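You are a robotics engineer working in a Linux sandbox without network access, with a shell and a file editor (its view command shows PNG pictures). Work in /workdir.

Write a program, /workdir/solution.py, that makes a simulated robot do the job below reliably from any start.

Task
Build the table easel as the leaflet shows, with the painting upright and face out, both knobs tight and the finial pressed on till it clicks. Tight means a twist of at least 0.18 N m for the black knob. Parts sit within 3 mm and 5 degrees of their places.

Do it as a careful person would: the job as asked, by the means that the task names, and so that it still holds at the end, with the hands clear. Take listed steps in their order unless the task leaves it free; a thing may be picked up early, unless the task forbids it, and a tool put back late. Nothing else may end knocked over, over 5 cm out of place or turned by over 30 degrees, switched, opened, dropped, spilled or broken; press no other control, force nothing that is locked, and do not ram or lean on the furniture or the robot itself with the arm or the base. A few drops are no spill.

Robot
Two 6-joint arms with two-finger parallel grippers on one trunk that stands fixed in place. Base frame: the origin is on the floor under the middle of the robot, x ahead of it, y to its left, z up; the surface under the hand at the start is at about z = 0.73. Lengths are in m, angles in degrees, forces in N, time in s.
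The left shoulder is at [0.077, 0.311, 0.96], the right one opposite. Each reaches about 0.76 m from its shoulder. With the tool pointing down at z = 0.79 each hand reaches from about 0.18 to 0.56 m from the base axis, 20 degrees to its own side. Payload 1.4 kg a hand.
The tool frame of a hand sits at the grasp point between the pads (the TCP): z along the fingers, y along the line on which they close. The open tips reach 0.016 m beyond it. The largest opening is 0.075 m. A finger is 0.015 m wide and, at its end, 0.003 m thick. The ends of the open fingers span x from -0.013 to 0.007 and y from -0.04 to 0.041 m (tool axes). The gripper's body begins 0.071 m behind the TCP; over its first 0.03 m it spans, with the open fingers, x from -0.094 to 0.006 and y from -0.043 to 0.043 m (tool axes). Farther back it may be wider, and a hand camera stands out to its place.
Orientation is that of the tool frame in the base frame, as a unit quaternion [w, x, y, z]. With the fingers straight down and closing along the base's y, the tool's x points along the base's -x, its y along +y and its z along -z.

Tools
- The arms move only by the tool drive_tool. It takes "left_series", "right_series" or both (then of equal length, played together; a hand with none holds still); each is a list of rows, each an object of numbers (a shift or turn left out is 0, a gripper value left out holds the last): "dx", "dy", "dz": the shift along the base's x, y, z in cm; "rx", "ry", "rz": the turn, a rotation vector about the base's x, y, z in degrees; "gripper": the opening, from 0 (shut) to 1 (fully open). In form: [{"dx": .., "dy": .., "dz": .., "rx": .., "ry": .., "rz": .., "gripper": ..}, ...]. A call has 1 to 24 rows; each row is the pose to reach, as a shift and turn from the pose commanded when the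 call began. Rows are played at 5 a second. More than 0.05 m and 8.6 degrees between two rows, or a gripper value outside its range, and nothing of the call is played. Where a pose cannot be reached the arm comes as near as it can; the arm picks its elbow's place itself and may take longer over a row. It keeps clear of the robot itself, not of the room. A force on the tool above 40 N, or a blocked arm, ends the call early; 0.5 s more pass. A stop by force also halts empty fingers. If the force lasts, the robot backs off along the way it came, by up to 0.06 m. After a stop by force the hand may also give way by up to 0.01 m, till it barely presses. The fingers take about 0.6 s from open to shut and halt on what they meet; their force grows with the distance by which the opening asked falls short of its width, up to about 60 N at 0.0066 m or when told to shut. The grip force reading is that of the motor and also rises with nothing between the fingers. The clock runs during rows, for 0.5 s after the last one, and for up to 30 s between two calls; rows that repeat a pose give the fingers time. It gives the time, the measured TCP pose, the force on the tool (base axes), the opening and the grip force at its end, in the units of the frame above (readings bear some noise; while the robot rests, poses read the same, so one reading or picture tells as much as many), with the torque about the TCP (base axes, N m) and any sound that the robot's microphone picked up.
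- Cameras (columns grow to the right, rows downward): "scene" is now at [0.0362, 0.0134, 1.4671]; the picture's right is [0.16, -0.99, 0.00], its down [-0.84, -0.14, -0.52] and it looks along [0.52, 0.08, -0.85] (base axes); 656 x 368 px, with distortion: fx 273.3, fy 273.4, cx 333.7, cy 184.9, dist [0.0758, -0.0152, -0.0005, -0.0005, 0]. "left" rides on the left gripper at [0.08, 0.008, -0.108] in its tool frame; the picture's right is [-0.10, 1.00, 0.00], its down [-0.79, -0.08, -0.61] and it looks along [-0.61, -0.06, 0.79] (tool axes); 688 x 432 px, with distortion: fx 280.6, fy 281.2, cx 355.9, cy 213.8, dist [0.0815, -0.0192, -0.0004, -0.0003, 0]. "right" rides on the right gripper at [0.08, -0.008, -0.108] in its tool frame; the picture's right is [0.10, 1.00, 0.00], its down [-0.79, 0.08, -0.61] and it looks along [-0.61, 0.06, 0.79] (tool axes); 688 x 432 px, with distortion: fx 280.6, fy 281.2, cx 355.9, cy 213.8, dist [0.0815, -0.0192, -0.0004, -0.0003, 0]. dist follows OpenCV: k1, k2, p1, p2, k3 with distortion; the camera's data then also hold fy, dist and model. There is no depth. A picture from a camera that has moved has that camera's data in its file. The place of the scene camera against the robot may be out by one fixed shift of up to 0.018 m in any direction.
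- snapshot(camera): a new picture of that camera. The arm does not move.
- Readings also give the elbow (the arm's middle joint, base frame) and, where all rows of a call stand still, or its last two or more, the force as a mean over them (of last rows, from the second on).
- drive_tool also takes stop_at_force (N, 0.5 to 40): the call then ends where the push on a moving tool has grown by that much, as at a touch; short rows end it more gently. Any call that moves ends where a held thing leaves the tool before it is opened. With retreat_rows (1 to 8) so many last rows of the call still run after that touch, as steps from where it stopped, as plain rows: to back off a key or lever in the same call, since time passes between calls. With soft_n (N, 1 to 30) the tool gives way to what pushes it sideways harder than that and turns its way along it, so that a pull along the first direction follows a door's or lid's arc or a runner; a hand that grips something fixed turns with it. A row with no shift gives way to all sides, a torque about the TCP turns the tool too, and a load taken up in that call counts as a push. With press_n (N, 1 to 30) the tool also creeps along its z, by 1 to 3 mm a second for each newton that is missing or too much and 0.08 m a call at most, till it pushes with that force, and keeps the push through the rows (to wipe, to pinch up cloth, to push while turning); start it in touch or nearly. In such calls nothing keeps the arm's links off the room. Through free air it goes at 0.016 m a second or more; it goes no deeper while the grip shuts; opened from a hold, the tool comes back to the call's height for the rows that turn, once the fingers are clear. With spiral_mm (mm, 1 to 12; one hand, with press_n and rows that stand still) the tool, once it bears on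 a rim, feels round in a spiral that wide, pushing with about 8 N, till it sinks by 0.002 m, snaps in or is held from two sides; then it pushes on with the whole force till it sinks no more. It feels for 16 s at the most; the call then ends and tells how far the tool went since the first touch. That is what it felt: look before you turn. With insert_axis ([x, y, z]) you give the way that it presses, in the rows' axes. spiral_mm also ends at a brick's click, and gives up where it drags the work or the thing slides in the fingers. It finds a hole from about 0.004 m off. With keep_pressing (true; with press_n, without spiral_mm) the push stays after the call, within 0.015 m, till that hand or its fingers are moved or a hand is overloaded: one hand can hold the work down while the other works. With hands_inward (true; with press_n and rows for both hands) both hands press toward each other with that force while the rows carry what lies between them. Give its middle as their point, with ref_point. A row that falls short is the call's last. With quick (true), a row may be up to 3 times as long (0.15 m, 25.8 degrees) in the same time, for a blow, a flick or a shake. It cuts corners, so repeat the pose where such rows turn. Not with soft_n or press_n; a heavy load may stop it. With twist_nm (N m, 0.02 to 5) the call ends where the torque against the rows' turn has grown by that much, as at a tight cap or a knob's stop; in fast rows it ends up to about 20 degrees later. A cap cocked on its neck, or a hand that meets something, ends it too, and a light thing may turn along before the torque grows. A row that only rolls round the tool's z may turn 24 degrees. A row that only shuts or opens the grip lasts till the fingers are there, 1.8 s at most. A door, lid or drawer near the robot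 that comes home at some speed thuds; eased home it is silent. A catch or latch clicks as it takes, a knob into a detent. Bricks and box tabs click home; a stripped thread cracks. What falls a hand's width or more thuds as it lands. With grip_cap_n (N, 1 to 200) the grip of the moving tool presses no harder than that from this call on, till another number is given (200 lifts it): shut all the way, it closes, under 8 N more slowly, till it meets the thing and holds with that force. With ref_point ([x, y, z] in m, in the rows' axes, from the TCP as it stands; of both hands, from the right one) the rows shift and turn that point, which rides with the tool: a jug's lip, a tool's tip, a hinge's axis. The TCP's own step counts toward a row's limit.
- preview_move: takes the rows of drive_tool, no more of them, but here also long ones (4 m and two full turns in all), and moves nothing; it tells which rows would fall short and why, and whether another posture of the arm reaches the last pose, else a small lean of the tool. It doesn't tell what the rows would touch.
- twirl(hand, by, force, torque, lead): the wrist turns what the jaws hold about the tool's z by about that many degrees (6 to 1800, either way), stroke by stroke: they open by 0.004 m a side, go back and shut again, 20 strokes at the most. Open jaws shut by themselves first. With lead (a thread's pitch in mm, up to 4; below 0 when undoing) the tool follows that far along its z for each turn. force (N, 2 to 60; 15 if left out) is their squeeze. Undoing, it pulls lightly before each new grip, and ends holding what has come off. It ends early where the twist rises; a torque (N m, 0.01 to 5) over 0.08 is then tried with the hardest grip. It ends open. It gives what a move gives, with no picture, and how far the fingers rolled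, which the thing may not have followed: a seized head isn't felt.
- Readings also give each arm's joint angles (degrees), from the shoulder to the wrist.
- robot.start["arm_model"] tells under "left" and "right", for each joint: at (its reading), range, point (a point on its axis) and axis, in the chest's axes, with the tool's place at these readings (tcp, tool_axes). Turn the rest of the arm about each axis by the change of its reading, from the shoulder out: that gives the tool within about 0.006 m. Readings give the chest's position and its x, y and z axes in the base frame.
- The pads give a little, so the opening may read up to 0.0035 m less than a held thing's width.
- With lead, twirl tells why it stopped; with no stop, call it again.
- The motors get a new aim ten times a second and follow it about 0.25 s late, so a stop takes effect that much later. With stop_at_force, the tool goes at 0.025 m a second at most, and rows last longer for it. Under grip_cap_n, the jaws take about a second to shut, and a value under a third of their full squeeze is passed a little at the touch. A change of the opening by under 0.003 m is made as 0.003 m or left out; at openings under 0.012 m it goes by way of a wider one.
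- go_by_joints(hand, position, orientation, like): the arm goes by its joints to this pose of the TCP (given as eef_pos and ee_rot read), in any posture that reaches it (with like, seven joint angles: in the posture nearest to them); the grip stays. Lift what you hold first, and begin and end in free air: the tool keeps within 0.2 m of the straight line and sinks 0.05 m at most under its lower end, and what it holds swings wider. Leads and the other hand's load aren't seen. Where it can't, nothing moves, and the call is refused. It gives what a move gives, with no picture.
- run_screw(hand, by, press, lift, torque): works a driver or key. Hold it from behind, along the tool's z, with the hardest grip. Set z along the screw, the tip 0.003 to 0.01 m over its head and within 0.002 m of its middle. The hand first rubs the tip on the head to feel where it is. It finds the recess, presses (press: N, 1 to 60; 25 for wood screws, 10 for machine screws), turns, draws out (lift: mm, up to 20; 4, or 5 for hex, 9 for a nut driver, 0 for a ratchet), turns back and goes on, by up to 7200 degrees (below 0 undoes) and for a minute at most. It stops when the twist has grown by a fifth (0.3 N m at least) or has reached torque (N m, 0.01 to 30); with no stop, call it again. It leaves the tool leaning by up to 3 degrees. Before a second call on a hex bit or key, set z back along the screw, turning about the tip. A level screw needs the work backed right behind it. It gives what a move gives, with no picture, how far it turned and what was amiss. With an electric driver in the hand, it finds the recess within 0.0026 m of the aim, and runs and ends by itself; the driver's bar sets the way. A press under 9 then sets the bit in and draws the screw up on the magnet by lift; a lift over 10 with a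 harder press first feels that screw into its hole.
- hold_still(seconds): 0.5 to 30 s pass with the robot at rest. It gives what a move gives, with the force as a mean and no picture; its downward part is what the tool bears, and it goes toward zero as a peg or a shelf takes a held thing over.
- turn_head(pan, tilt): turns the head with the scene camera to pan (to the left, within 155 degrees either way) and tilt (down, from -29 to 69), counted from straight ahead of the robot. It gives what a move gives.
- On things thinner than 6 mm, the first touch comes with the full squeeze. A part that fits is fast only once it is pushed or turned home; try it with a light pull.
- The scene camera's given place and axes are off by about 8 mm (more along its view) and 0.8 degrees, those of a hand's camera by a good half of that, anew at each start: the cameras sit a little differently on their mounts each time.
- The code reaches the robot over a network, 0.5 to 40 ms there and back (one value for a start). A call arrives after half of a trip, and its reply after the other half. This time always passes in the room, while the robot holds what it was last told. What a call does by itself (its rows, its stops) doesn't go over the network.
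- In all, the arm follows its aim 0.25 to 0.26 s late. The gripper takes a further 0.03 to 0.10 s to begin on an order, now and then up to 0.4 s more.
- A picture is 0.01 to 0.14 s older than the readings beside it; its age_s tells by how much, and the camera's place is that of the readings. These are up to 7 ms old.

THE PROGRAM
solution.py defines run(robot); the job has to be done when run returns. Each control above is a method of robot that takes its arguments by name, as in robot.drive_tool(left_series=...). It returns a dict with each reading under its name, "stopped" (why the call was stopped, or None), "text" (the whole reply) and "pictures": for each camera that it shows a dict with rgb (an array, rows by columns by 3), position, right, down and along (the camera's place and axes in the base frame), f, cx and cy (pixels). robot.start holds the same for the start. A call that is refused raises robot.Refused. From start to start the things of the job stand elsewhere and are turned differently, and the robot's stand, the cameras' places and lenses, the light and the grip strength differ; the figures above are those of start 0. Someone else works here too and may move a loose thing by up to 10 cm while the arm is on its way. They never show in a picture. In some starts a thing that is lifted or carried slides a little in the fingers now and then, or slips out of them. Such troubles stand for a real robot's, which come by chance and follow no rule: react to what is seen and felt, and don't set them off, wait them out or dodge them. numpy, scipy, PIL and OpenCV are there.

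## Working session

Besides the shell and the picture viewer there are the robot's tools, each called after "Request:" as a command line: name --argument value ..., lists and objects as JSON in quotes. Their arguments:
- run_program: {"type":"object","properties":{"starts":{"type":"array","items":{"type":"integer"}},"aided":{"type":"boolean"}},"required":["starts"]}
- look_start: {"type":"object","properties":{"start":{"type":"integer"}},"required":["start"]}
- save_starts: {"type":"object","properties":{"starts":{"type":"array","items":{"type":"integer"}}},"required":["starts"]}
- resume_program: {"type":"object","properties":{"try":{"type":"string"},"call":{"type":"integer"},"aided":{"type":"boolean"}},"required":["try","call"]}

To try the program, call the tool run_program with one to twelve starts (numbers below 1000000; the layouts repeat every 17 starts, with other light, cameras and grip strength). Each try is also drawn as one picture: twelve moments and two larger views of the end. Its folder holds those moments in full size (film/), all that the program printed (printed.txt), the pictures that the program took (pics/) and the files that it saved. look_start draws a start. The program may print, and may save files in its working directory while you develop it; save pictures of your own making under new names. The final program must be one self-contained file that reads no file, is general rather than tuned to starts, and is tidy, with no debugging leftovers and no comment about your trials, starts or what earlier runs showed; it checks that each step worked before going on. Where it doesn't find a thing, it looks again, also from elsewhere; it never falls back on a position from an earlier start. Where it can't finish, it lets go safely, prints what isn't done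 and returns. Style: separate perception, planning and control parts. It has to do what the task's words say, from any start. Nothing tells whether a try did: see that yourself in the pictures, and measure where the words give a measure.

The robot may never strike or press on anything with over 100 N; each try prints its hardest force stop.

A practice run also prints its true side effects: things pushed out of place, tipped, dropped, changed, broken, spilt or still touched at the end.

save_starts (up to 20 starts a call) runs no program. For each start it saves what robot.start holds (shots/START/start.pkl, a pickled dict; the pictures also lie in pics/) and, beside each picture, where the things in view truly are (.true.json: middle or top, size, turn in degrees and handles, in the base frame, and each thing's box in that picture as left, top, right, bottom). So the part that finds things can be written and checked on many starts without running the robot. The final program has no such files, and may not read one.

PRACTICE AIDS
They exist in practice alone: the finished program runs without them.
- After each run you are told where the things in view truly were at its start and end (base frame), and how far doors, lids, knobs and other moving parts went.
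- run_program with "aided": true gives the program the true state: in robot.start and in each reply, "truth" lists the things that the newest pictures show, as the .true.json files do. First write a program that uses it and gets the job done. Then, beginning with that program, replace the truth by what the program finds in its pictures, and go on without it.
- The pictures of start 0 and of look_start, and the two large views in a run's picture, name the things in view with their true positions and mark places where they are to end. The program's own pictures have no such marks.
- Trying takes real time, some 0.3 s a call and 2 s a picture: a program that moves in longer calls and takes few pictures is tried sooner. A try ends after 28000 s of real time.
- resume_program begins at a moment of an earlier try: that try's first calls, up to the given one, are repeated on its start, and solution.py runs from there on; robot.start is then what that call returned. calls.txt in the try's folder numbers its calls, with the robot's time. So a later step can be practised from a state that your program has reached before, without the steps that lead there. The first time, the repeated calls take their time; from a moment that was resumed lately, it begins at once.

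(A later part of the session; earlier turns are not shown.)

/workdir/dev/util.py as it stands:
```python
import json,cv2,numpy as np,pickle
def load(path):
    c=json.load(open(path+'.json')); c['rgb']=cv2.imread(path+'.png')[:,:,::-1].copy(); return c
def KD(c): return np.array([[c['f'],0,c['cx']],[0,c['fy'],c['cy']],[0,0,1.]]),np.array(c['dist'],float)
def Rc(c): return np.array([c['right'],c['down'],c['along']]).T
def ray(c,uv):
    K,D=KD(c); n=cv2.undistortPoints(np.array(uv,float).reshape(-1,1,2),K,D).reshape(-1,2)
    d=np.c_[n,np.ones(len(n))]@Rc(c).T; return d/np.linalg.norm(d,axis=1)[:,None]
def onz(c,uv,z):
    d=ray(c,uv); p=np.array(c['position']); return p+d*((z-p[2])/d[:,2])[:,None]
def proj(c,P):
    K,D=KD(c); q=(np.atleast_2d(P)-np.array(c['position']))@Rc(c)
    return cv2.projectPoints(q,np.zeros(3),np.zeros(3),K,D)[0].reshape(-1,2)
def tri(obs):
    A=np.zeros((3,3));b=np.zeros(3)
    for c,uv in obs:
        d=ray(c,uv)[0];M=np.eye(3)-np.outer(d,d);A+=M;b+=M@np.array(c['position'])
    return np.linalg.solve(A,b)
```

```bash
cd /workdir/dev; cat > kin.py <<'EOF'
import numpy as np
from scipy.spatial.transform import Rotation as Rot
SIDE={'left':1.0,'right':-1.0}
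LO=np.radians([-148,-88,2,-88,2,-118.]);HI=np.radians([173,118,175,88,178,118.])
OFF=np.array([0.044,0,0.1663])
def Rx(a):c,s=np.cos(a),np.sin(a);return np.array([[1,0,0],[0,c,-s],[0,s,c]])
def Ry(a):c,s=np.cos(a),np.sin(a);return np.array([[c,0,s],[0,1,0],[-s,0,c]])
def Rz(a):c,s=np.cos(a),np.sin(a);return np.array([[c,-s,0],[s,c,0],[0,0,1]])
def fk(h,q):
    s=SIDE[h];R=Rz(-s*q[0]);p=np.array([0.06,0.3*s,0.96])+R@[0.02,0,0]
    R=R@Ry(q[1]);p=p+R@[0,0,0.264]
    R=R@Ry(q[2]);p=p+R@[-0.06,0,0.245]
    R=R@Ry(q[3]);p=p+R@[0,0,0.074]
    R=R@Rx(-s*(q[4]-np.pi/2))@Rz(-s*q[5])
    return p+R@OFF,R
L1=0.264;L2=np.hypot(0.06,0.245);EB=np.arctan2(0.06,0.245)
def ik(h,p,R):
    s=SIDE[h];W=np.asarray(p)-R@OFF-[0.06,0.3*s,0.96]
    psi=np.arctan2(W[1],W[0]);M=Rz(-psi)@R
    b=np.arcsin(np.clip(-M[1,2],-1,1));th=np.arctan2(M[0,2],M[2,2]);g=np.arctan2(M[1,0],M[1,1])
    if th<-np.pi/3: th+=2*np.pi
    r=np.hypot(W[0],W[1])-0.02-0.074*np.sin(th);z=W[2]-0.074*np.cos(th)
    c=(r*r+z*z-L1*L1-L2*L2)/(2*L1*L2)
    if abs(c)>1:return None
    e=np.arccos(c);a1=np.arctan2(r,z)-np.arctan2(L2*np.sin(e),L1+L2*c);a2=e+EB
    return np.array([-s*psi,a1,a2,th-a1-a2,np.pi/2-s*b,-s*g])
def margin(h,p,R):
    q=ik(h,p,R)
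    if q is None:return -99
    lo=LO.copy();lo[2]=np.radians(25)
    return np.degrees(min((q-lo).min(),(HI-q).min()))
D=np.diag([-1.,1,-1])
def ori(yaw,pitch,roll=0):
    return Rz(np.radians(yaw))@Ry(np.radians(-pitch))@D@Rz(np.radians(roll))
def quat(R):
    q=Rot.from_matrix(R).as_quat(); return [float(q[3]),float(q[0]),float(q[1]),float(q[2])]
def mat(q): return Rot.from_quat([q[1],q[2],q[3],q[0]]).as_matrix()
CAMP={'left':np.array([0.08,0.008,-0.108]),'right':np.array([0.08,-0.008,-0.108])}
CAMR={'left':np.array([[-0.10,1,0],[-0.79,-0.08,-0.61],[-0.61,-0.06,0.79]]).T,'right':np.array([[0.10,1,0],[-0.79,0.08,-0.61],[-0.61,0.06,0.79]]).T}
EOF
python3 -c "
from kin import *
import pickle
np.set_printoptions(precision=4,suppress=True,linewidth=160)
for s in range(3):
  d=pickle.load(open(f'../shots/{s}/start.pkl','rb'))
  for h in SIDE:
    print(np.degrees(ik(h,d[h+'_eef_pos'],mat(d[h+'_ee_rot']))),d[h+'_joint angles'])
for h in SIDE:
  P=[];RR=[]
  for s in range(17):
    d=pickle.load(open(f'../shots/{s}/start.pkl','rb'));c=d['pictures'][h];R=mat(d[h+'_ee_rot'])
    P.append(R.T@(c['position']-np.array(d[h+'_eef_pos'])));RR.append(R.T@np.array([c['right'],c['down'],c['along']]).T)
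  print(np.mean(P,0),np.std(P,0));print(np.mean(RR,0),np.std(RR,0).max(), c['dist'],c['cx'],c['cy'],c['position'])
from util import *
s=load('../runs/002_start0/pics/000_scene')
for z in [0.73,0.85,0.89]: print(onz(s,[(155,257),(620,338),(190,315)],z))
"

```

```text
[-32.044    5.4013  93.1547  81.3609  90.3527 -31.3567] [-32.1, 5.4, 0.0, 93.2, 81.4, 90.3, -31.4]
[-36.776   23.3806  81.7557  74.1841  90.9226 -35.9794] [-36.7, 23.3, 0.0, 81.9, 74.1, 90.9, -35.9]
[-29.5085   6.453  104.2454  70.4254  90.1034 -28.9345] [-29.6, 6.5, 0.0, 104.2, 70.5, 90.1, -29.0]
[16.1171 13.5931 95.1936 71.1976 89.5278 15.7734] [16.1, 13.6, 0.0, 95.2, 71.1, 89.5, 15.7]
[-27.129    5.986   92.7238  81.9529  90.7206 -26.5519] [-27.2, 6.0, 0.0, 92.8, 81.9, 90.7, -26.5]
[-41.956   23.2724  82.0054  73.9333  90.373  -41.0418] [-41.9, 23.4, 0.0, 81.9, 74.0, 90.4, -41.1]
[ 0.0794  0.0077 -0.1071] [0.0002 0.0002 0.0002]
[[-0.0976 -0.7869 -0.6093]
 [ 0.9952 -0.0769 -0.06  ]
 [ 0.0004 -0.6123  0.7907]] 0.001602552693700949 [ 0.0815 -0.0192 -0.0004 -0.0003  0.    ] 355.9 213.8 [0.2536 0.5173 1.0613]
[ 0.08   -0.0087 -0.107 ] [0.0002 0.0002 0.0001]
[[ 0.0969 -0.7869 -0.6094]
 [ 0.9953  0.0767  0.0592]
 [ 0.0001 -0.6123  0.7906]] 0.0015079618984634802 [ 0.0815 -0.0192 -0.0004 -0.0003  0.    ] 355.9 213.8 [ 0.2626 -0.2057  1.0599]
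[[ 0.1846  0.517   0.73  ]
 [ 0.1878 -0.6118  0.73  ]
 [ 0.0669  0.366   0.73  ]]
[[ 0.1604  0.435   0.85  ]
 [ 0.1631 -0.51    0.85  ]
 [ 0.0619  0.3086  0.85  ]]
[[ 0.1524  0.4077  0.89  ]
 [ 0.1549 -0.4761  0.89  ]
 [ 0.0602  0.2895  0.89  ]]
```

```bash
cd /workdir/dev; cat > plan_views.py <<'EOF'
from kin import *
import json
rng=np.random.default_rng(0)
BL=np.array([0.690,0.515,0.73]);BR=np.array([0.738,0.088,0.73]);TL=np.array([0.822,0.52,1.01])
u=BR-BL;v=TL-BL;v-=u*(v@u)/(u@u);n=np.cross(u,v);n/=np.linalg.norm(n)
if n[0]>0:n=-n
out=[]
for fv in [0.76,0.47,0.18]:
  for fu in [0.14,0.38,0.62,0.86]:
    c=BL+u*fu+v*fv;best=(0,None)
    for i in range(40000):
        R=ori(rng.uniform(-30,30),rng.uniform(10,90),rng.choice([0,0,90,-90])+rng.uniform(-20,20))
        d=rng.uniform(0.12,0.3);px=np.array([rng.uniform(-.1,.1),rng.uniform(-0.4,0.05),1]);px/=np.linalg.norm(px)
        w=R@CAMR['left']@px;cam=c-w*d;p=cam-R@CAMP['left']
        pts=p+np.array([[0,0.04,0.016],[0,-0.04,0.016],[-0.094,0.05,-0.07],[-0.094,-0.05,-0.07],[0.1,0,-0.1]])@R.T
        if ((pts-BL)@n).min()<0.04 or pts[:,2].min()<0.81: continue
        sc=np.sqrt(max(0,-w@n))/d
        if sc>best[0] and margin('left',p,R)>3: best=(sc,p,R,d)
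    print(best[0],best[1].round(3),best[3]); out.append((best[1].round(4).tolist(),quat(best[2])))
json.dump(out,open('views.json','w'))
EOF
python3 plan_views.py; cd ..; (cat dev/kin.py; echo "VIEWS=$(cat dev/views.json)"; cat <<'EOF'
def go(robot,h,p,q):
    try:
        r=robot.go_by_joints(hand=h,position=[float(v) for v in p],orientation=q)
        r=robot.snapshot(camera=h)
    except robot.Refused as e:
        print('refused',e)
def run(robot):
    for p,q in VIEWS:
        go2=[p[0]-0.07,p[1],p[2]+0.03]
        try: robot.go_by_joints(hand='left',position=go2,orientation=q)
        except robot.Refused: pass
        go(robot,'left',p,q)
        try: robot.go_by_joints(hand='left',position=go2,orientation=q)
        except robot.Refused: pass
EOF
) > solution.py
```

```text
5.598519691932249 [0.754 0.45  0.988] 0.1714715350733298
5.574228957763441 [0.755 0.386 0.97 ] 0.1756733946390963
5.565388855805412 [0.756 0.283 0.952] 0.17555595676729724
5.520285395256581 [0.775 0.171 0.96 ] 0.1623093467851386
5.529403673665406 [0.72  0.464 0.921] 0.17966824774866036
5.517819481394784 [0.729 0.334 0.906] 0.17161561990070373
5.581242534491366 [0.74  0.254 0.915] 0.17443455383625683
5.650579456438806 [0.748 0.118 0.893] 0.17113257407010812
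5.481475281751533 [0.682 0.449 0.838] 0.18131537830900668
5.4706860353094156 [0.698 0.347 0.84 ] 0.1825643366787143
5.553884543594558 [0.709 0.237 0.842] 0.1792798128223375
5.307985809015433 [0.71  0.144 0.827] 0.18680836802020434
```

Request:
run_program --starts '[0]'

```text
start 0: the program ran to its end; ended at 38 s after 48 calls; force stops 0; side effects: none; picture: runs/004_start0/film.png
truly, at the start (base frame, m): easel base middle [0.535, 0.11, 0.756], turned -178.0 degrees; easel upright middle [0.531, 0.245, 0.752], turned -91.0 degrees; stop peg middle [0.433, -0.109, 0.749], turned -90.0 degrees; brass collar middle [0.539, -0.242, 0.74], turned -20.0 degrees; easel upright middle [0.532, 0.299, 0.752], turned -91.0 degrees; stop peg middle [0.433, -0.159, 0.749], turned -90.0 degrees; brass collar middle [0.565, -0.194, 0.74], turned -63.0 degrees; easel mast middle [0.534, 0.355, 0.752], turned -91.0 degrees; easel ledge middle [0.539, 0.519, 0.754], turned 26.0 degrees; top rail middle [0.529, 0.418, 0.751], turned -1.0 degrees; landscape painting middle [0.533, -0.309, 0.791], turned 180.0 degrees; canvas holder middle [0.63, -0.139, 0.746], turned 90.0 degrees; black knob middle [0.592, -0.267, 0.744], turned -49.0 degrees; black knob middle [0.436, -0.248, 0.744], turned -159.0 degrees; walnut finial middle [0.399, -0.396, 0.741], turned 69.0 degrees; red team shirt middle [0.516, -0.489, 0.765], its own corners (two of the hem, then the upper outer ends) [[0.436, -0.483, 0.732], [0.515, -0.463, 0.731], [0.534, -0.587, 0.731], [0.456, -0.416, 0.733]], the middle of its top edge [0.608, -0.541, 0.732], 18% lying open
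truly, at the end (base frame, m): easel base middle [0.535, 0.11, 0.756], turned -178.0 degrees; easel upright middle [0.531, 0.245, 0.752], turned -91.0 degrees; stop peg middle [0.433, -0.109, 0.749], turned -90.0 degrees; brass collar middle [0.539, -0.242, 0.74], turned -20.0 degrees; easel upright middle [0.532, 0.299, 0.752], turned -91.0 degrees; stop peg middle [0.433, -0.159, 0.749], turned -90.0 degrees; brass collar middle [0.565, -0.194, 0.74], turned -63.0 degrees; easel mast middle [0.534, 0.355, 0.752], turned -91.0 degrees; landscape painting middle [0.533, -0.309, 0.791], turned 180.0 degrees; canvas holder middle [0.63, -0.139, 0.746], turned 90.0 degrees; black knob middle [0.592, -0.267, 0.744], turned -49.0 degrees; black knob middle [0.436, -0.248, 0.744], turned -159.0 degrees; walnut finial middle [0.399, -0.396, 0.741], turned 69.0 degrees; easel leaflet middle [0.823, 0.321, 0.863], turned -87.0 degrees; ribbed parts board middle [0.528, 0.373, 0.737], turned -91.0 degrees; red team shirt middle [0.516, -0.489, 0.765], its own corners (two of the hem, then the upper outer ends) [[0.436, -0.483, 0.732], [0.515, -0.463, 0.731], [0.534, -0.587, 0.731], [0.456, -0.416, 0.733]], the middle of its top edge [0.608, -0.541, 0.732], 18% lying open
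```

```bash
cd /workdir/dev; cat > leaf.py <<'EOF'
from util import *
import glob
BL=np.array([0.690,0.515,0.73]);BR=np.array([0.738,0.088,0.73]);TL=np.array([0.822,0.52,1.01])
u=BR-BL;v=TL-BL;v-=u*(v@u)/(u@u)
fs=sorted(glob.glob('../runs/004_start0/pics/*_left.png'))[1:]
k=0;ims=[]
for fv in [0.76,0.47,0.18]:
  for fu in [0.14,0.38,0.62,0.86]:
    c=load(fs[k][:-4]);k+=1
    cen=BL+u*fu+v*fv
    a,b=np.meshgrid(np.linspace(-.085,.085,660),np.linspace(.085,-.085,660))
    P=cen+a[...,None]*u/np.linalg.norm(u)+b[...,None]*v/np.linalg.norm(v)
    m=proj(c,P.reshape(-1,3)).reshape(660,660,2).astype(np.float32)
    im=cv2.remap(c['rgb'][:,:,::-1].copy(),m[...,0],m[...,1],cv2.INTER_CUBIC)
    ims.append(cv2.convertScaleAbs(im,alpha=1.4))
for j in range(3): cv2.imwrite(f'/tmp/l{j}.png',np.vstack([np.hstack(ims[j*4:j*4+2]),np.hstack(ims[j*4+2:j*4+4])]))
EOF
python3 leaf.py
```

```text
(no output)
```

View /tmp/l0.png

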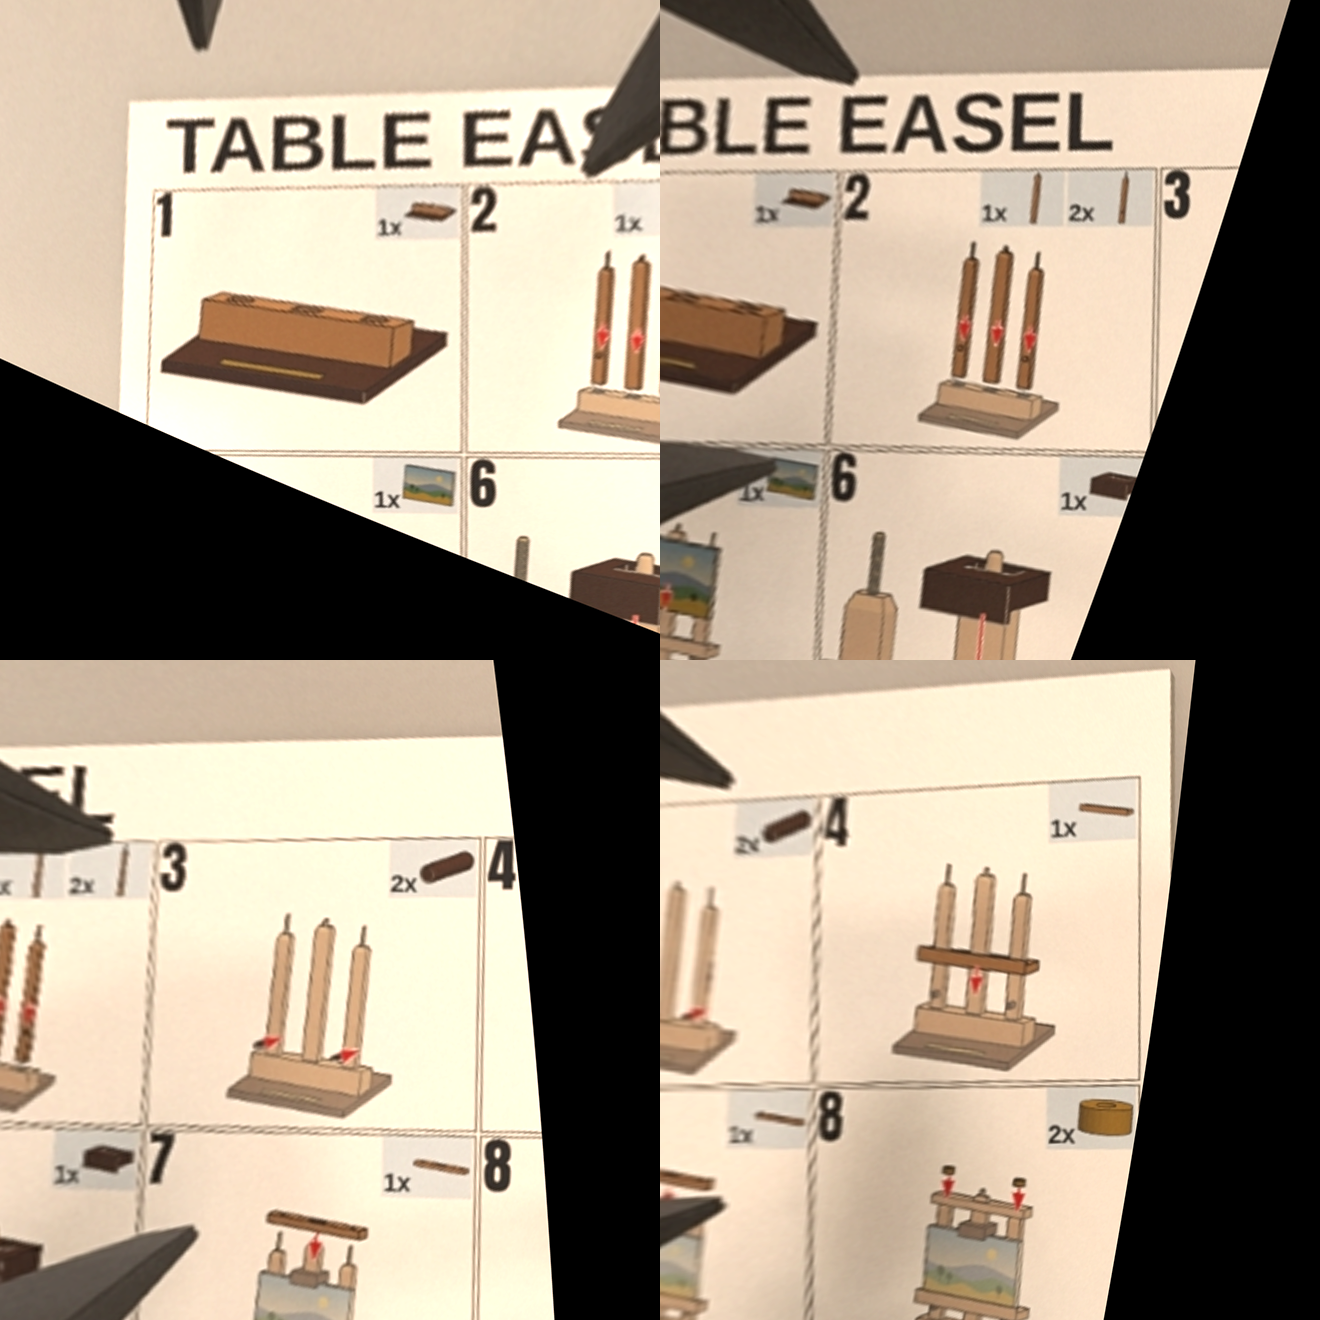

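View /tmp/l1.png

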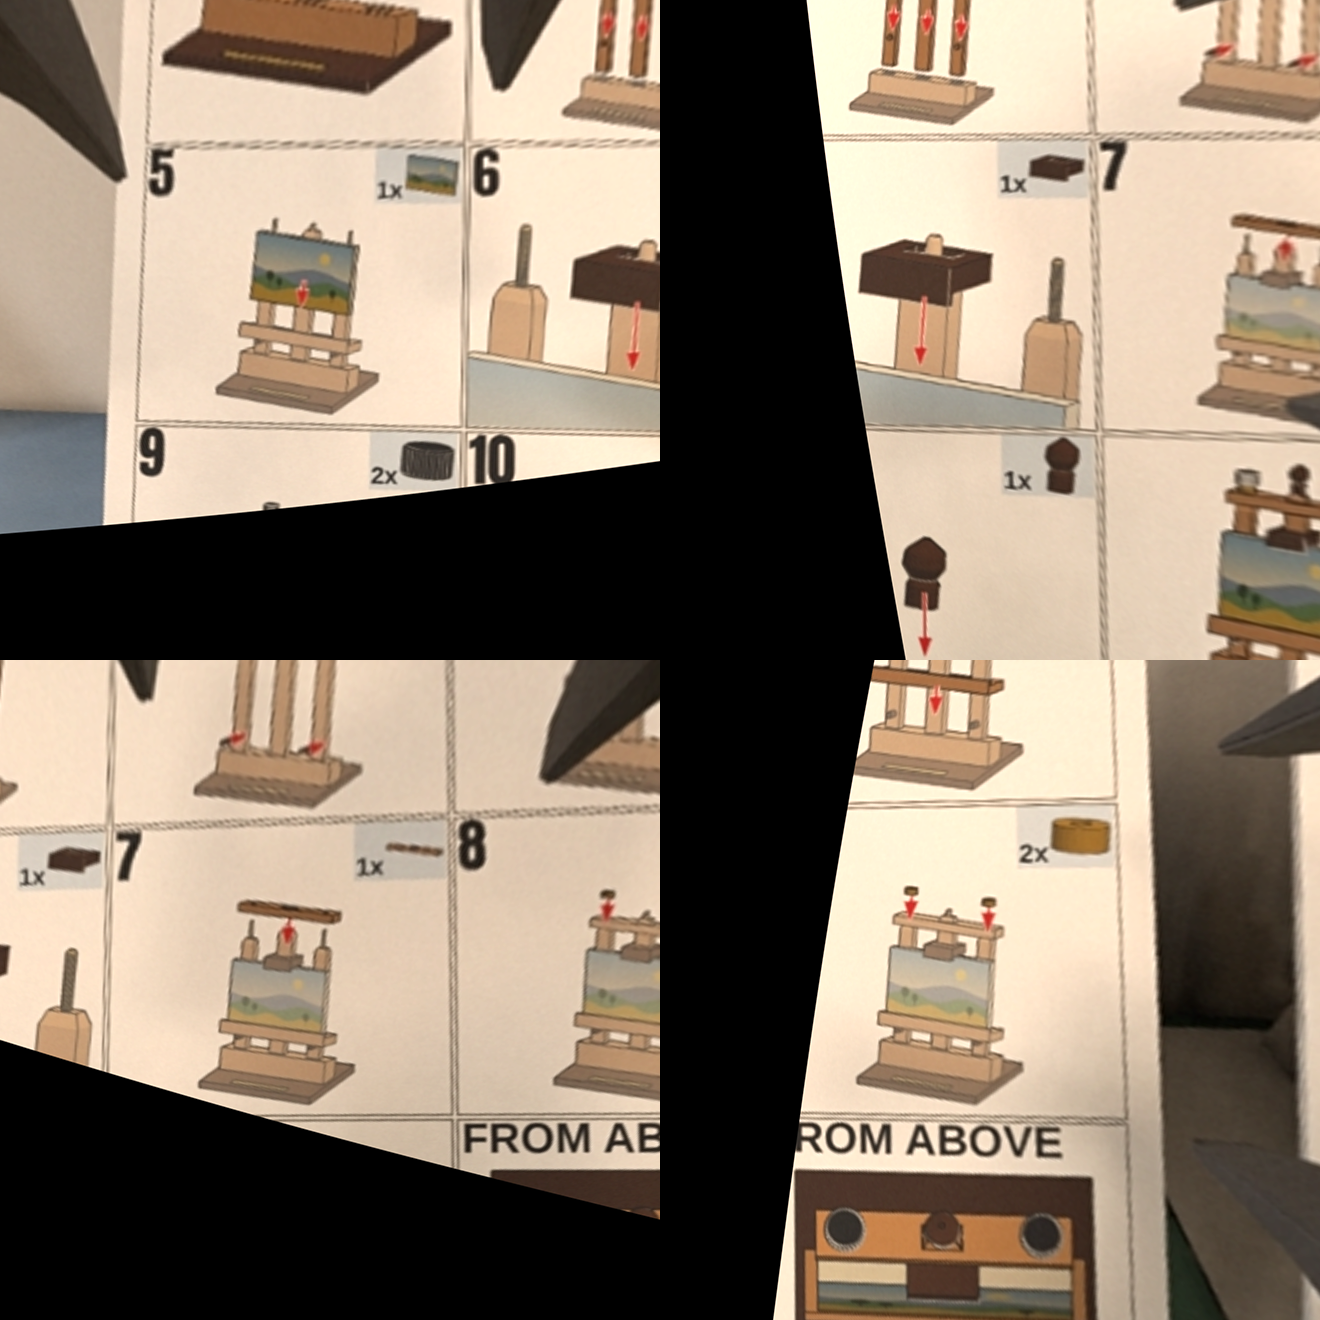

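View /tmp/l2.png

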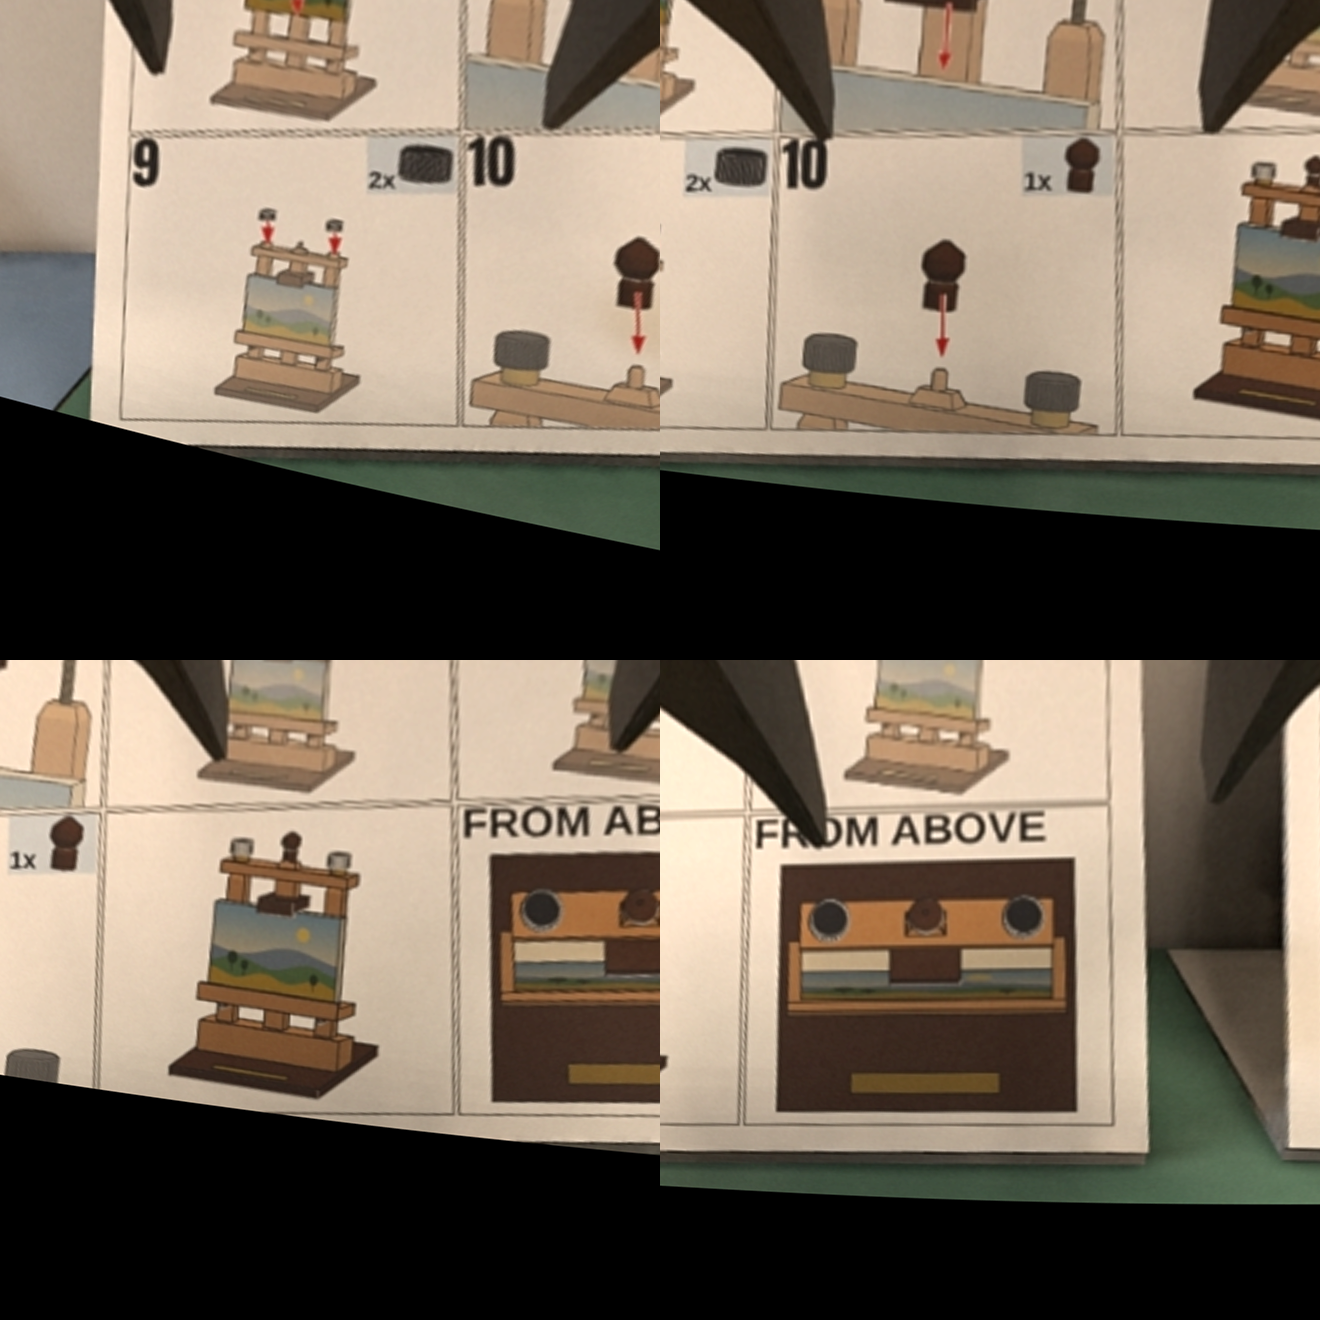

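```bash
cd /workdir
(cat dev/kin.py; cat <<'EOF'
import time,pickle
LOG=[]
class A:
    def __init__(s,robot,h):
        s.r=robot;s.h=h;s.p=np.array(robot.start[h+'_eef_pos']);s.R=mat(robot.start[h+'_ee_rot'])
    def jump(s,p,R):
        r=s.r.go_by_joints(hand=s.h,position=list(map(float,p)),orientation=quat(R));s.p=np.array(p,float);s.R=R
        return s.log(r,'jump')
    def log(s,r,tag):
        LOG.append(dict(tag=tag,h=s.h,cp=s.p,cR=s.R,r={k:v for k,v in r.items() if k not in('pictures','truth')}))
        qc=ik(s.h,s.p,s.R);qm=ik(s.h,r[s.h+'_eef_pos'],mat(r[s.h+'_ee_rot']))
        print(tag,r['clock'],r['stopped'],'dp',np.round((r[s.h+'_eef_pos']-s.p)*1000,1),'dq',np.round(np.degrees(qm-qc),2),'F',r[s.h+'_wrist_force'])
        return r
    def rows(s,poses,tag='',**k):
        rows=[]
        for p,R in poses:
            d=(p-s.p)*100;w=Rot.from_matrix(R@s.R.T).as_rotvec(degrees=True)
            rows.append(dict(zip(['dx','dy','dz','rx','ry','rz'],map(float,[*d,*w]))))
        r=s.r.drive_tool(**{s.h+'_series':rows},**k);s.p,s.R=poses[-1]
        return s.log(r,tag)
    def hold(s,t): return s.log(s.r.hold_still(seconds=t),'hold')
def run(robot):
    a=A(robot,'left')
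    t=time.time()
    r=a.rows([(a.p,a.R)],'null');print(time.time()-t,type(r['pictures']),list(r['pictures'].keys()));print(r['text'][-300:])
    a.jump([0.4,0.2,0.88],ori(-15,10));a.hold(1);a.hold(3)
    t=time.time()
    r=a.rows([(a.p,a.R)],'null');print(time.time()-t)
    q0=ik('left',a.p,a.R)
    q=q0.copy()
    for sg in [1]*8+[-1]*12:
        q=q+np.radians(0.4)*sg
        a.rows([fk('left',q)],'step%d'%sg)
    a.hold(2)
    for amp in [3,2]:
        a.rows([fk('left',q0+np.radians(amp)*(1-i/11)*(-1)**(i//2)) for i in range(12)],'dither')
    a.rows([fk('left',q0+np.radians(2)*(1-i/23)*(-1)**(i//2)) for i in range(24)],'dither')
    a.rows([fk('left',q0+np.radians(2)*(1-i/23)*(-1)**(i)) for i in range(24)],'dither')
    print(time.time()-t)
    pickle.dump(LOG,open('log.pkl','wb'))
EOF
) > solution.py
```

```text
(no output)
```

Request:
run_program --starts '[0,1]'

```text
start 0: the program crashed; ended at 25 s after 27 calls; force stops 0; side effects: none; picture: runs/005_start0/film.png
truly, at the start (base frame, m): easel base middle [0.535, 0.11, 0.756], turned -178.0 degrees; easel upright middle [0.531, 0.245, 0.752], turned -91.0 degrees; stop peg middle [0.433, -0.109, 0.749], turned -90.0 degrees; brass collar middle [0.539, -0.242, 0.74], turned -20.0 degrees; easel upright middle [0.532, 0.299, 0.752], turned -91.0 degrees; stop peg middle [0.433, -0.159, 0.749], turned -90.0 degrees; brass collar middle [0.565, -0.194, 0.74], turned -63.0 degrees; easel mast middle [0.534, 0.355, 0.752], turned -91.0 degrees; easel ledge middle [0.539, 0.519, 0.754], turned 26.0 degrees; top rail middle [0.529, 0.418, 0.751], turned -1.0 degrees; landscape painting middle [0.533, -0.309, 0.791], turned 180.0 degrees; canvas holder middle [0.63, -0.139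, 0.746], turned 90.0 degrees; black knob middle [0.592, -0.267, 0.744], turned -49.0 degrees; black knob middle [0.436, -0.248, 0.744], turned -159.0 degrees; walnut finial middle [0.399, -0.396, 0.741], turned 69.0 degrees; red team shirt middle [0.516, -0.489, 0.765], its own corners (two of the hem, then the upper outer ends) [[0.436, -0.483, 0.732], [0.515, -0.463, 0.731], [0.534, -0.587, 0.731], [0.456, -0.416, 0.733]], the middle of its top edge [0.608, -0.541, 0.732], 18% lying open
truly, at the end (base frame, m): easel base middle [0.535, 0.11, 0.756], turned -178.0 degrees; easel upright middle [0.531, 0.245, 0.752], turned -91.0 degrees; stop peg middle [0.433, -0.109, 0.749], turned -90.0 degrees; brass collar middle [0.539, -0.242, 0.74], turned -20.0 degrees; easel upright middle [0.532, 0.299, 0.752], turned -91.0 degrees; stop peg middle [0.433, -0.159, 0.749], turned -90.0 degrees; brass collar middle [0.565, -0.194, 0.74], turned -63.0 degrees; easel mast middle [0.534, 0.355, 0.752], turned -91.0 degrees; easel ledge middle [0.539, 0.519, 0.754], turned 26.0 degrees; top rail middle [0.529, 0.418, 0.751], turned -1.0 degrees; landscape painting middle [0.533, -0.309, 0.791], turned 180.0 degrees; canvas holder middle [0.63, -0.139, 0.746], turned 90.0 degrees; black knob middle [0.592, -0.267, 0.744], turned -49.0 degrees; black knob middle [0.436, -0.248, 0.744], turned -159.0 degrees; walnut finial middle [0.399, -0.396, 0.741], turned 69.0 degrees; ribbed parts board middle [0.528, 0.373, 0.737], turned -91.0 degrees
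-1.47 -0.21 -0.87 -0.83 -0.68] F [0.8, 1.7, 1.9]
step1 11.5 None dp [ 9.7 -2.8  8.1] dq [-0.3  -1.11 -0.63 -1.07 -0.62 -0.45] F [0.2, 0.5, 2.4]
step1 12.2 None dp [ 9.9 -3.4  9.1] dq [-0.27 -1.23 -0.79 -0.89 -0.73 -0.65] F [0.1, 2.0, 3.6]
step1 12.9 None dp [10.  -4.   9.2] dq [-0.28 -1.21 -0.92 -0.75 -0.85 -0.42] F [1.2, 1.4, 3.2]
step1 13.7 None dp [ 9.3 -3.8  7.8] dq [-0.21 -0.98 -0.94 -0.64 -0.72 -0.56] F [0.1, 0.8, 2.9]
step-1 14.4 None dp [ 4.9 -2.9  4.7] dq [ 0.07 -0.62 -0.49 -0.36 -0.3  -0.16] F [-0.5, -0.3, 2.0]
step-1 15.1 None dp [ 0.6 -1.8  1.7] dq [ 0.29 -0.17 -0.22  0.11  0.1   0.17] F [0.0, -0.4, 1.4]
step-1 15.8 None dp [-3.5  0.3 -1.4] dq [0.29 0.22 0.15 0.52 0.37 0.4 ] F [-0.6, 0.0, -0.1]
step-1 16.5 None dp [-7.6  1.6 -4.7] dq [0.37 0.55 0.58 0.82 0.67 0.83] F [0.3, -1.9, -0.6]
step-1 17.2 None dp [-11.1   2.   -8.1] dq [0.48 0.99 0.84 1.1  0.61 0.61] F [-0.4, -0.9, -2.2]
step-1 17.9 None dp [-12.7   2.4 -11.9] dq [0.53 1.34 1.25 0.8  0.79 0.87] F [0.1, -1.7, -3.5]
step-1 18.7 None dp [-14.1   2.3 -14.8] dq [0.51 1.52 1.65 0.49 0.61 0.76] F [-0.3, 0.1, -4.2]
step-1 19.4 None dp [-13.5   1.4 -15.3] dq [0.67 1.64 1.51 0.49 0.72 0.68] F [-0.3, -1.8, -4.0]
step-1 20.1 None dp [-13.8   2.4 -14.4] dq [0.48 1.27 1.74 0.49 0.7  0.84] F [-0.3, -0.3, -2.9]
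step-1 20.8 None dp [-11.4   1.1 -13.9] dq [0.59 1.69 0.92 0.88 0.78 0.84] F [1.0, -1.4, -3.2]
step-1 21.5 None dp [-13.5   0.5 -14.8] dq [0.75 1.6  1.18 1.04 0.8  0.91] F [1.1, -2.2, -3.6]
step-1 22.2 None dp [-12.2   2.6 -15.6] dq [0.38 1.75 1.1  0.97 0.76 0.57] F [0.5, -0.9, -3.6]
hold 24.7 None dp [-12.2   2.1 -15.6] dq [0.4  1.77 1.08 0.96 0.66 0.6 ] F [0.0, -2.0, -3.5]
Traceback (most recent call last):
  File "solution.py", line 75, in run
    a.rows([fk('left',q0+np.radians(amp)*(1-i/11)*(-1)**(i//2)) for i in range(12)],'dither')
    ~~~~~~^^^^^^^^^^^^^^^^^^^^^^^^^^^^^^^^^^^^^^^^^^^^^^^^^^^^^^^^^^^^^^^^^^^^^^^^^^^^^^^^^^^
  File "solution.py", line 58, in rows
    r=s.r.drive_tool(**{s.h+'_series':rows},**k);s.p,s.R=poses[-1]
Refused: row 1 steps farther than a row can; nothing moved

start 1: the program crashed; ended at 25 s after 27 calls; force stops 0; side effects: none; picture: runs/005_start1/film.png
truly, at the start (base frame, m): easel base middle [0.52, 0.063, 0.756], turned 80.0 degrees; easel upright middle [0.549, 0.236, 0.752], turned -86.0 degrees; stop peg middle [0.433, -0.109, 0.749], turned -90.0 degrees; brass collar middle [0.517, -0.147, 0.74], turned 167.0 degrees; easel upright middle [0.545, 0.289, 0.752], turned -86.0 degrees; stop peg middle [0.433, -0.159, 0.749], turned -90.0 degrees; brass collar middle [0.394, -0.249, 0.74], turned -120.0 degrees; easel mast middle [0.542, 0.345, 0.752], turned -86.0 degrees; easel ledge middle [0.595, 0.516, 0.752], turned 34.0 degrees; top rail middle [0.531, 0.408, 0.751], turned 4.0 degrees; landscape painting middle [0.533, -0.309, 0.791], turned 180.0 degrees; canvas holder middle [0.63, -0.139, 0.746], turned 90.0 degrees; black knob middle [0.485, -0.225, 0.744], turned -34.0 degrees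; walnut finial middle [0.365, -0.392, 0.741], turned 95.0 degrees; shipping label middle [0.383, 0.661, 0.805], turned -90.0 degrees; fittings board middle [0.533, -0.209, 0.745], turned -90.0 degrees
truly, at the end (base frame, m): easel base middle [0.52, 0.063, 0.756], turned 80.0 degrees; easel upright middle [0.549, 0.236, 0.752], turned -86.0 degrees; stop peg middle [0.433, -0.109, 0.749], turned -90.0 degrees; brass collar middle [0.517, -0.147, 0.74], turned 167.0 degrees; easel upright middle [0.545, 0.289, 0.752], turned -86.0 degrees; stop peg middle [0.433, -0.159, 0.749], turned -90.0 degrees; brass collar middle [0.394, -0.249, 0.74], turned -120.0 degrees; easel mast middle [0.542, 0.345, 0.752], turned -86.0 degrees; easel ledge middle [0.595, 0.516, 0.752], turned 34.0 degrees; top rail middle [0.531, 0.408, 0.751], turned 4.0 degrees; landscape painting middle [0.533, -0.309, 0.791], turned 180.0 degrees; canvas holder middle [0.63, -0.139, 0.746], turned 90.0 degrees; black knob middle [0.485, -0.225, 0.744], turned -34.0 degrees; walnut finial middle [0.365, -0.392, 0.741], turned 95.0 degrees; ribbed parts board middle [0.535, 0.363, 0.737], turned -86.0 degrees; fittings board middle [0.533, -0.209, 0.745], turned -90.0 degrees
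  -0.67 -0.95 -0.63] F [1.8, 1.5, 4.0]
step1 11.3 None dp [ 9.5 -1.8 10. ] dq [-0.59 -1.42 -0.66 -0.81 -1.   -0.84] F [1.0, 1.7, 2.2]
step1 12.1 None dp [ 8.4 -2.9  8.7] dq [-0.36 -1.44 -0.39 -0.99 -0.86 -0.5 ] F [0.1, 1.3, 2.5]
step1 12.8 None dp [ 8.6 -2.2  7.9] dq [-0.55 -1.21 -0.57 -0.8  -1.06 -0.79] F [0.3, 1.3, 2.1]
step1 13.5 None dp [ 8.8 -1.5  7.6] dq [-0.68 -1.15 -0.63 -0.72 -0.98 -0.67] F [0.6, 1.1, 3.6]
step-1 14.2 None dp [ 3.5 -1.   4.1] dq [-0.29 -0.8  -0.06 -0.44 -0.58 -0.28] F [-0.5, 1.6, 1.4]
step-1 14.9 None dp [-0.8 -0.1  1.3] dq [-0.1  -0.37  0.2   0.05 -0.3   0.03] F [-0.8, 0.2, 0.1]
step-1 15.7 None dp [-5.3  0.7 -2. ] dq [ 0.18 -0.03  0.67  0.32  0.12  0.53] F [-1.0, -1.0, -0.7]
step-1 16.4 None dp [-9.5  0.9 -5. ] dq [0.55 0.34 0.97 0.73 0.54 0.67] F [-1.8, -0.3, -1.9]
step-1 17.2 None dp [-10.4   0.5  -7.1] dq [0.8  0.78 0.86 0.9  0.95 1.03] F [-2.2, -1.0, -2.1]
step-1 17.9 None dp [-11.8   2.   -9.9] dq [0.62 1.09 1.09 0.89 0.97 0.96] F [-1.5, -0.3, -3.5]
step-1 18.6 None dp [-11.8   3.3 -12.4] dq [0.39 1.43 1.16 0.77 0.88 0.62] F [-0.5, -1.7, -4.4]
step-1 19.4 None dp [ -9.9   1.5 -12. ] dq [0.52 1.67 0.63 0.89 0.78 0.63] F [0.8, -1.5, -4.1]
step-1 20.1 None dp [-11.3   1.4 -13.7] dq [0.63 1.99 0.55 1.22 0.9  0.74] F [-0.9, -1.3, -3.6]
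step-1 20.8 None dp [-11.2   0.7 -13.7] dq [0.75 1.67 0.9  0.84 1.05 0.99] F [-0.7, -0.8, -3.6]
step-1 21.5 None dp [-11.2   2.  -14.4] dq [0.44 1.65 1.02 0.82 0.8  0.72] F [0.2, -1.7, -3.8]
step-1 22.2 None dp [-11.    1.7 -15.2] dq [0.47 1.91 0.78 1.02 0.8  0.66] F [0.5, -1.6, -3.9]
hold 24.8 None dp [-10.5   1.6 -15. ] dq [0.49 1.91 0.74 0.95 0.8  0.55] F [-0.9, -0.8, -4.9]
Traceback (most recent call last):
  File "solution.py", line 75, in run
    a.rows([fk('left',q0+np.radians(amp)*(1-i/11)*(-1)**(i//2)) for i in range(12)],'dither')
    ~~~~~~^^^^^^^^^^^^^^^^^^^^^^^^^^^^^^^^^^^^^^^^^^^^^^^^^^^^^^^^^^^^^^^^^^^^^^^^^^^^^^^^^^^
  File "solution.py", line 58, in rows
    r=s.r.drive_tool(**{s.h+'_series':rows},**k);s.p,s.R=poses[-1]
Refused: row 1 steps farther than a row can; nothing moved
```

```bash
cd /workdir; ls runs/; ls runs/005_start0 runs/005_start0/pics | head -30; cat runs/005_start0/printed.txt
```

```text
002_start0
003_start0
004_start0
005_start0
005_start1
runs/005_start0:
calls.txt
film
film.png
pics
printed.txt
solution.py

runs/005_start0/pics:
000_left.json
000_left.png
000_right.json
000_right.png
000_scene.json
000_scene.png
null 0.8 None dp [-0.2  0.1 -0.1] dq [-0.04 -0.03  0.05 -0.03 -0.   -0.04] F [-0.5, -0.3, 0.4]
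0.4212343692779541 <class 'dict'> []
 0.1
right_joint angles: [-36.8, 23.3, 0.0, 81.9, 74.1, 91.0, -35.9]
right_elbow: [0.16, -0.374, 1.2021]
left joints allow a turn about the tool's z of: [90.0, -160.0]
chest position: [-0.0001, -0.0001, 0.96]
chest axes: [[1.0, 0.0, 0.0], [0.0, 1.0, 0.0], [0.0, 0.0, 1.0]]
head pan, tilt: [9.3, 58.5]
jump 2.0 None dp [-3.1 -0.2  7.8] dq [ 0.24 -0.81 -0.73  1.9  -0.4  -2.04] F [0.0, -1.4, 2.9]
hold 3.5 None dp [ 1.1 -2.5  7.6] dq [ 0.28 -0.86 -0.62  0.66 -0.35 -0.85] F [2.2, -0.8, 3.6]
hold 7.0 None dp [ 1.1 -2.5  7.6] dq [ 0.28 -0.86 -0.62  0.66 -0.35 -0.85] F [0.3, -1.4, 3.8]
null 7.7 None dp [ 1.1 -2.5  7.6] dq [ 0.28 -0.86 -0.62  0.66 -0.35 -0.85] F [0.8, -1.2, 3.1]
0.5778713226318359
step1 8.4 None dp [ 4.4 -3.3 10.2] dq [ 0.11 -1.1  -0.93  0.37 -0.63 -0.81] F [-0.1, 0.0, 2.4]
step1 9.4 None dp [ 6.1 -2.3  8.9] dq [-0.13 -0.95 -0.87 -0.03 -0.52 -0.37] F [0.7, 0.0, 3.7]
step1 10.1 None dp [ 7.5 -2.2  9.8] dq [-0.27 -1.3  -0.66 -0.47 -0.62 -0.42] F [1.2, 0.6, 3.4]
step1 10.8 None dp [ 6.9 -2.2  8.7] dq [-0.32 -1.47 -0.21 -0.87 -0.83 -0.68] F [0.8, 1.7, 1.9]
step1 11.5 None dp [ 9.7 -2.8  8.1] dq [-0.3  -1.11 -0.63 -1.07 -0.62 -0.45] F [0.2, 0.5, 2.4]
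step1 12.2 None dp [ 9.9 -3.4  9.1] dq [-0.27 -1.23 -0.79 -0.89 -0.73 -0.65] F [0.1, 2.0, 3.6]
step1 12.9 None dp [10.  -4.   9.2] dq [-0.28 -1.21 -0.92 -0.75 -0.85 -0.42] F [1.2, 1.4, 3.2]
step1 13.7 None dp [ 9.3 -3.8  7.8] dq [-0.21 -0.98 -0.94 -0.64 -0.72 -0.56] F [0.1, 0.8, 2.9]
step-1 14.4 None dp [ 4.9 -2.9  4.7] dq [ 0.07 -0.62 -0.49 -0.36 -0.3  -0.16] F [-0.5, -0.3, 2.0]
step-1 15.1 None dp [ 0.6 -1.8  1.7] dq [ 0.29 -0.17 -0.22  0.11  0.1   0.17] F [0.0, -0.4, 1.4]
step-1 15.8 None dp [-3.5  0.3 -1.4] dq [0.29 0.22 0.15 0.52 0.37 0.4 ] F [-0.6, 0.0, -0.1]
step-1 16.5 None dp [-7.6  1.6 -4.7] dq [0.37 0.55 0.58 0.82 0.67 0.83] F [0.3, -1.9, -0.6]
step-1 17.2 None dp [-11.1   2.   -8.1] dq [0.48 0.99 0.84 1.1  0.61 0.61] F [-0.4, -0.9, -2.2]
step-1 17.9 None dp [-12.7   2.4 -11.9] dq [0.53 1.34 1.25 0.8  0.79 0.87] F [0.1, -1.7, -3.5]
step-1 18.7 None dp [-14.1   2.3 -14.8] dq [0.51 1.52 1.65 0.49 0.61 0.76] F [-0.3, 0.1, -4.2]
step-1 19.4 None dp [-13.5   1.4 -15.3] dq [0.67 1.64 1.51 0.49 0.72 0.68] F [-0.3, -1.8, -4.0]
step-1 20.1 None dp [-13.8   2.4 -14.4] dq [0.48 1.27 1.74 0.49 0.7  0.84] F [-0.3, -0.3, -2.9]
step-1 20.8 None dp [-11.4   1.1 -13.9] dq [0.59 1.69 0.92 0.88 0.78 0.84] F [1.0, -1.4, -3.2]
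step-1 21.5 None dp [-13.5   0.5 -14.8] dq [0.75 1.6  1.18 1.04 0.8  0.91] F [1.1, -2.2, -3.6]
step-1 22.2 None dp [-12.2   2.6 -15.6] dq [0.38 1.75 1.1  0.97 0.76 0.57] F [0.5, -0.9, -3.6]
hold 24.7 None dp [-12.2   2.1 -15.6] dq [0.4  1.77 1.08 0.96 0.66 0.6 ] F [0.0, -2.0, -3.5]
Traceback (most recent call last):
  File "solution.py", line 75, in run
    a.rows([fk('left',q0+np.radians(amp)*(1-i/11)*(-1)**(i//2)) for i in range(12)],'dither')
    ~~~~~~^^^^^^^^^^^^^^^^^^^^^^^^^^^^^^^^^^^^^^^^^^^^^^^^^^^^^^^^^^^^^^^^^^^^^^^^^^^^^^^^^^^
  File "solution.py", line 58, in rows
    r=s.r.drive_tool(**{s.h+'_series':rows},**k);s.p,s.R=poses[-1]
Refused: row 1 steps farther than a row can; nothing moved
```

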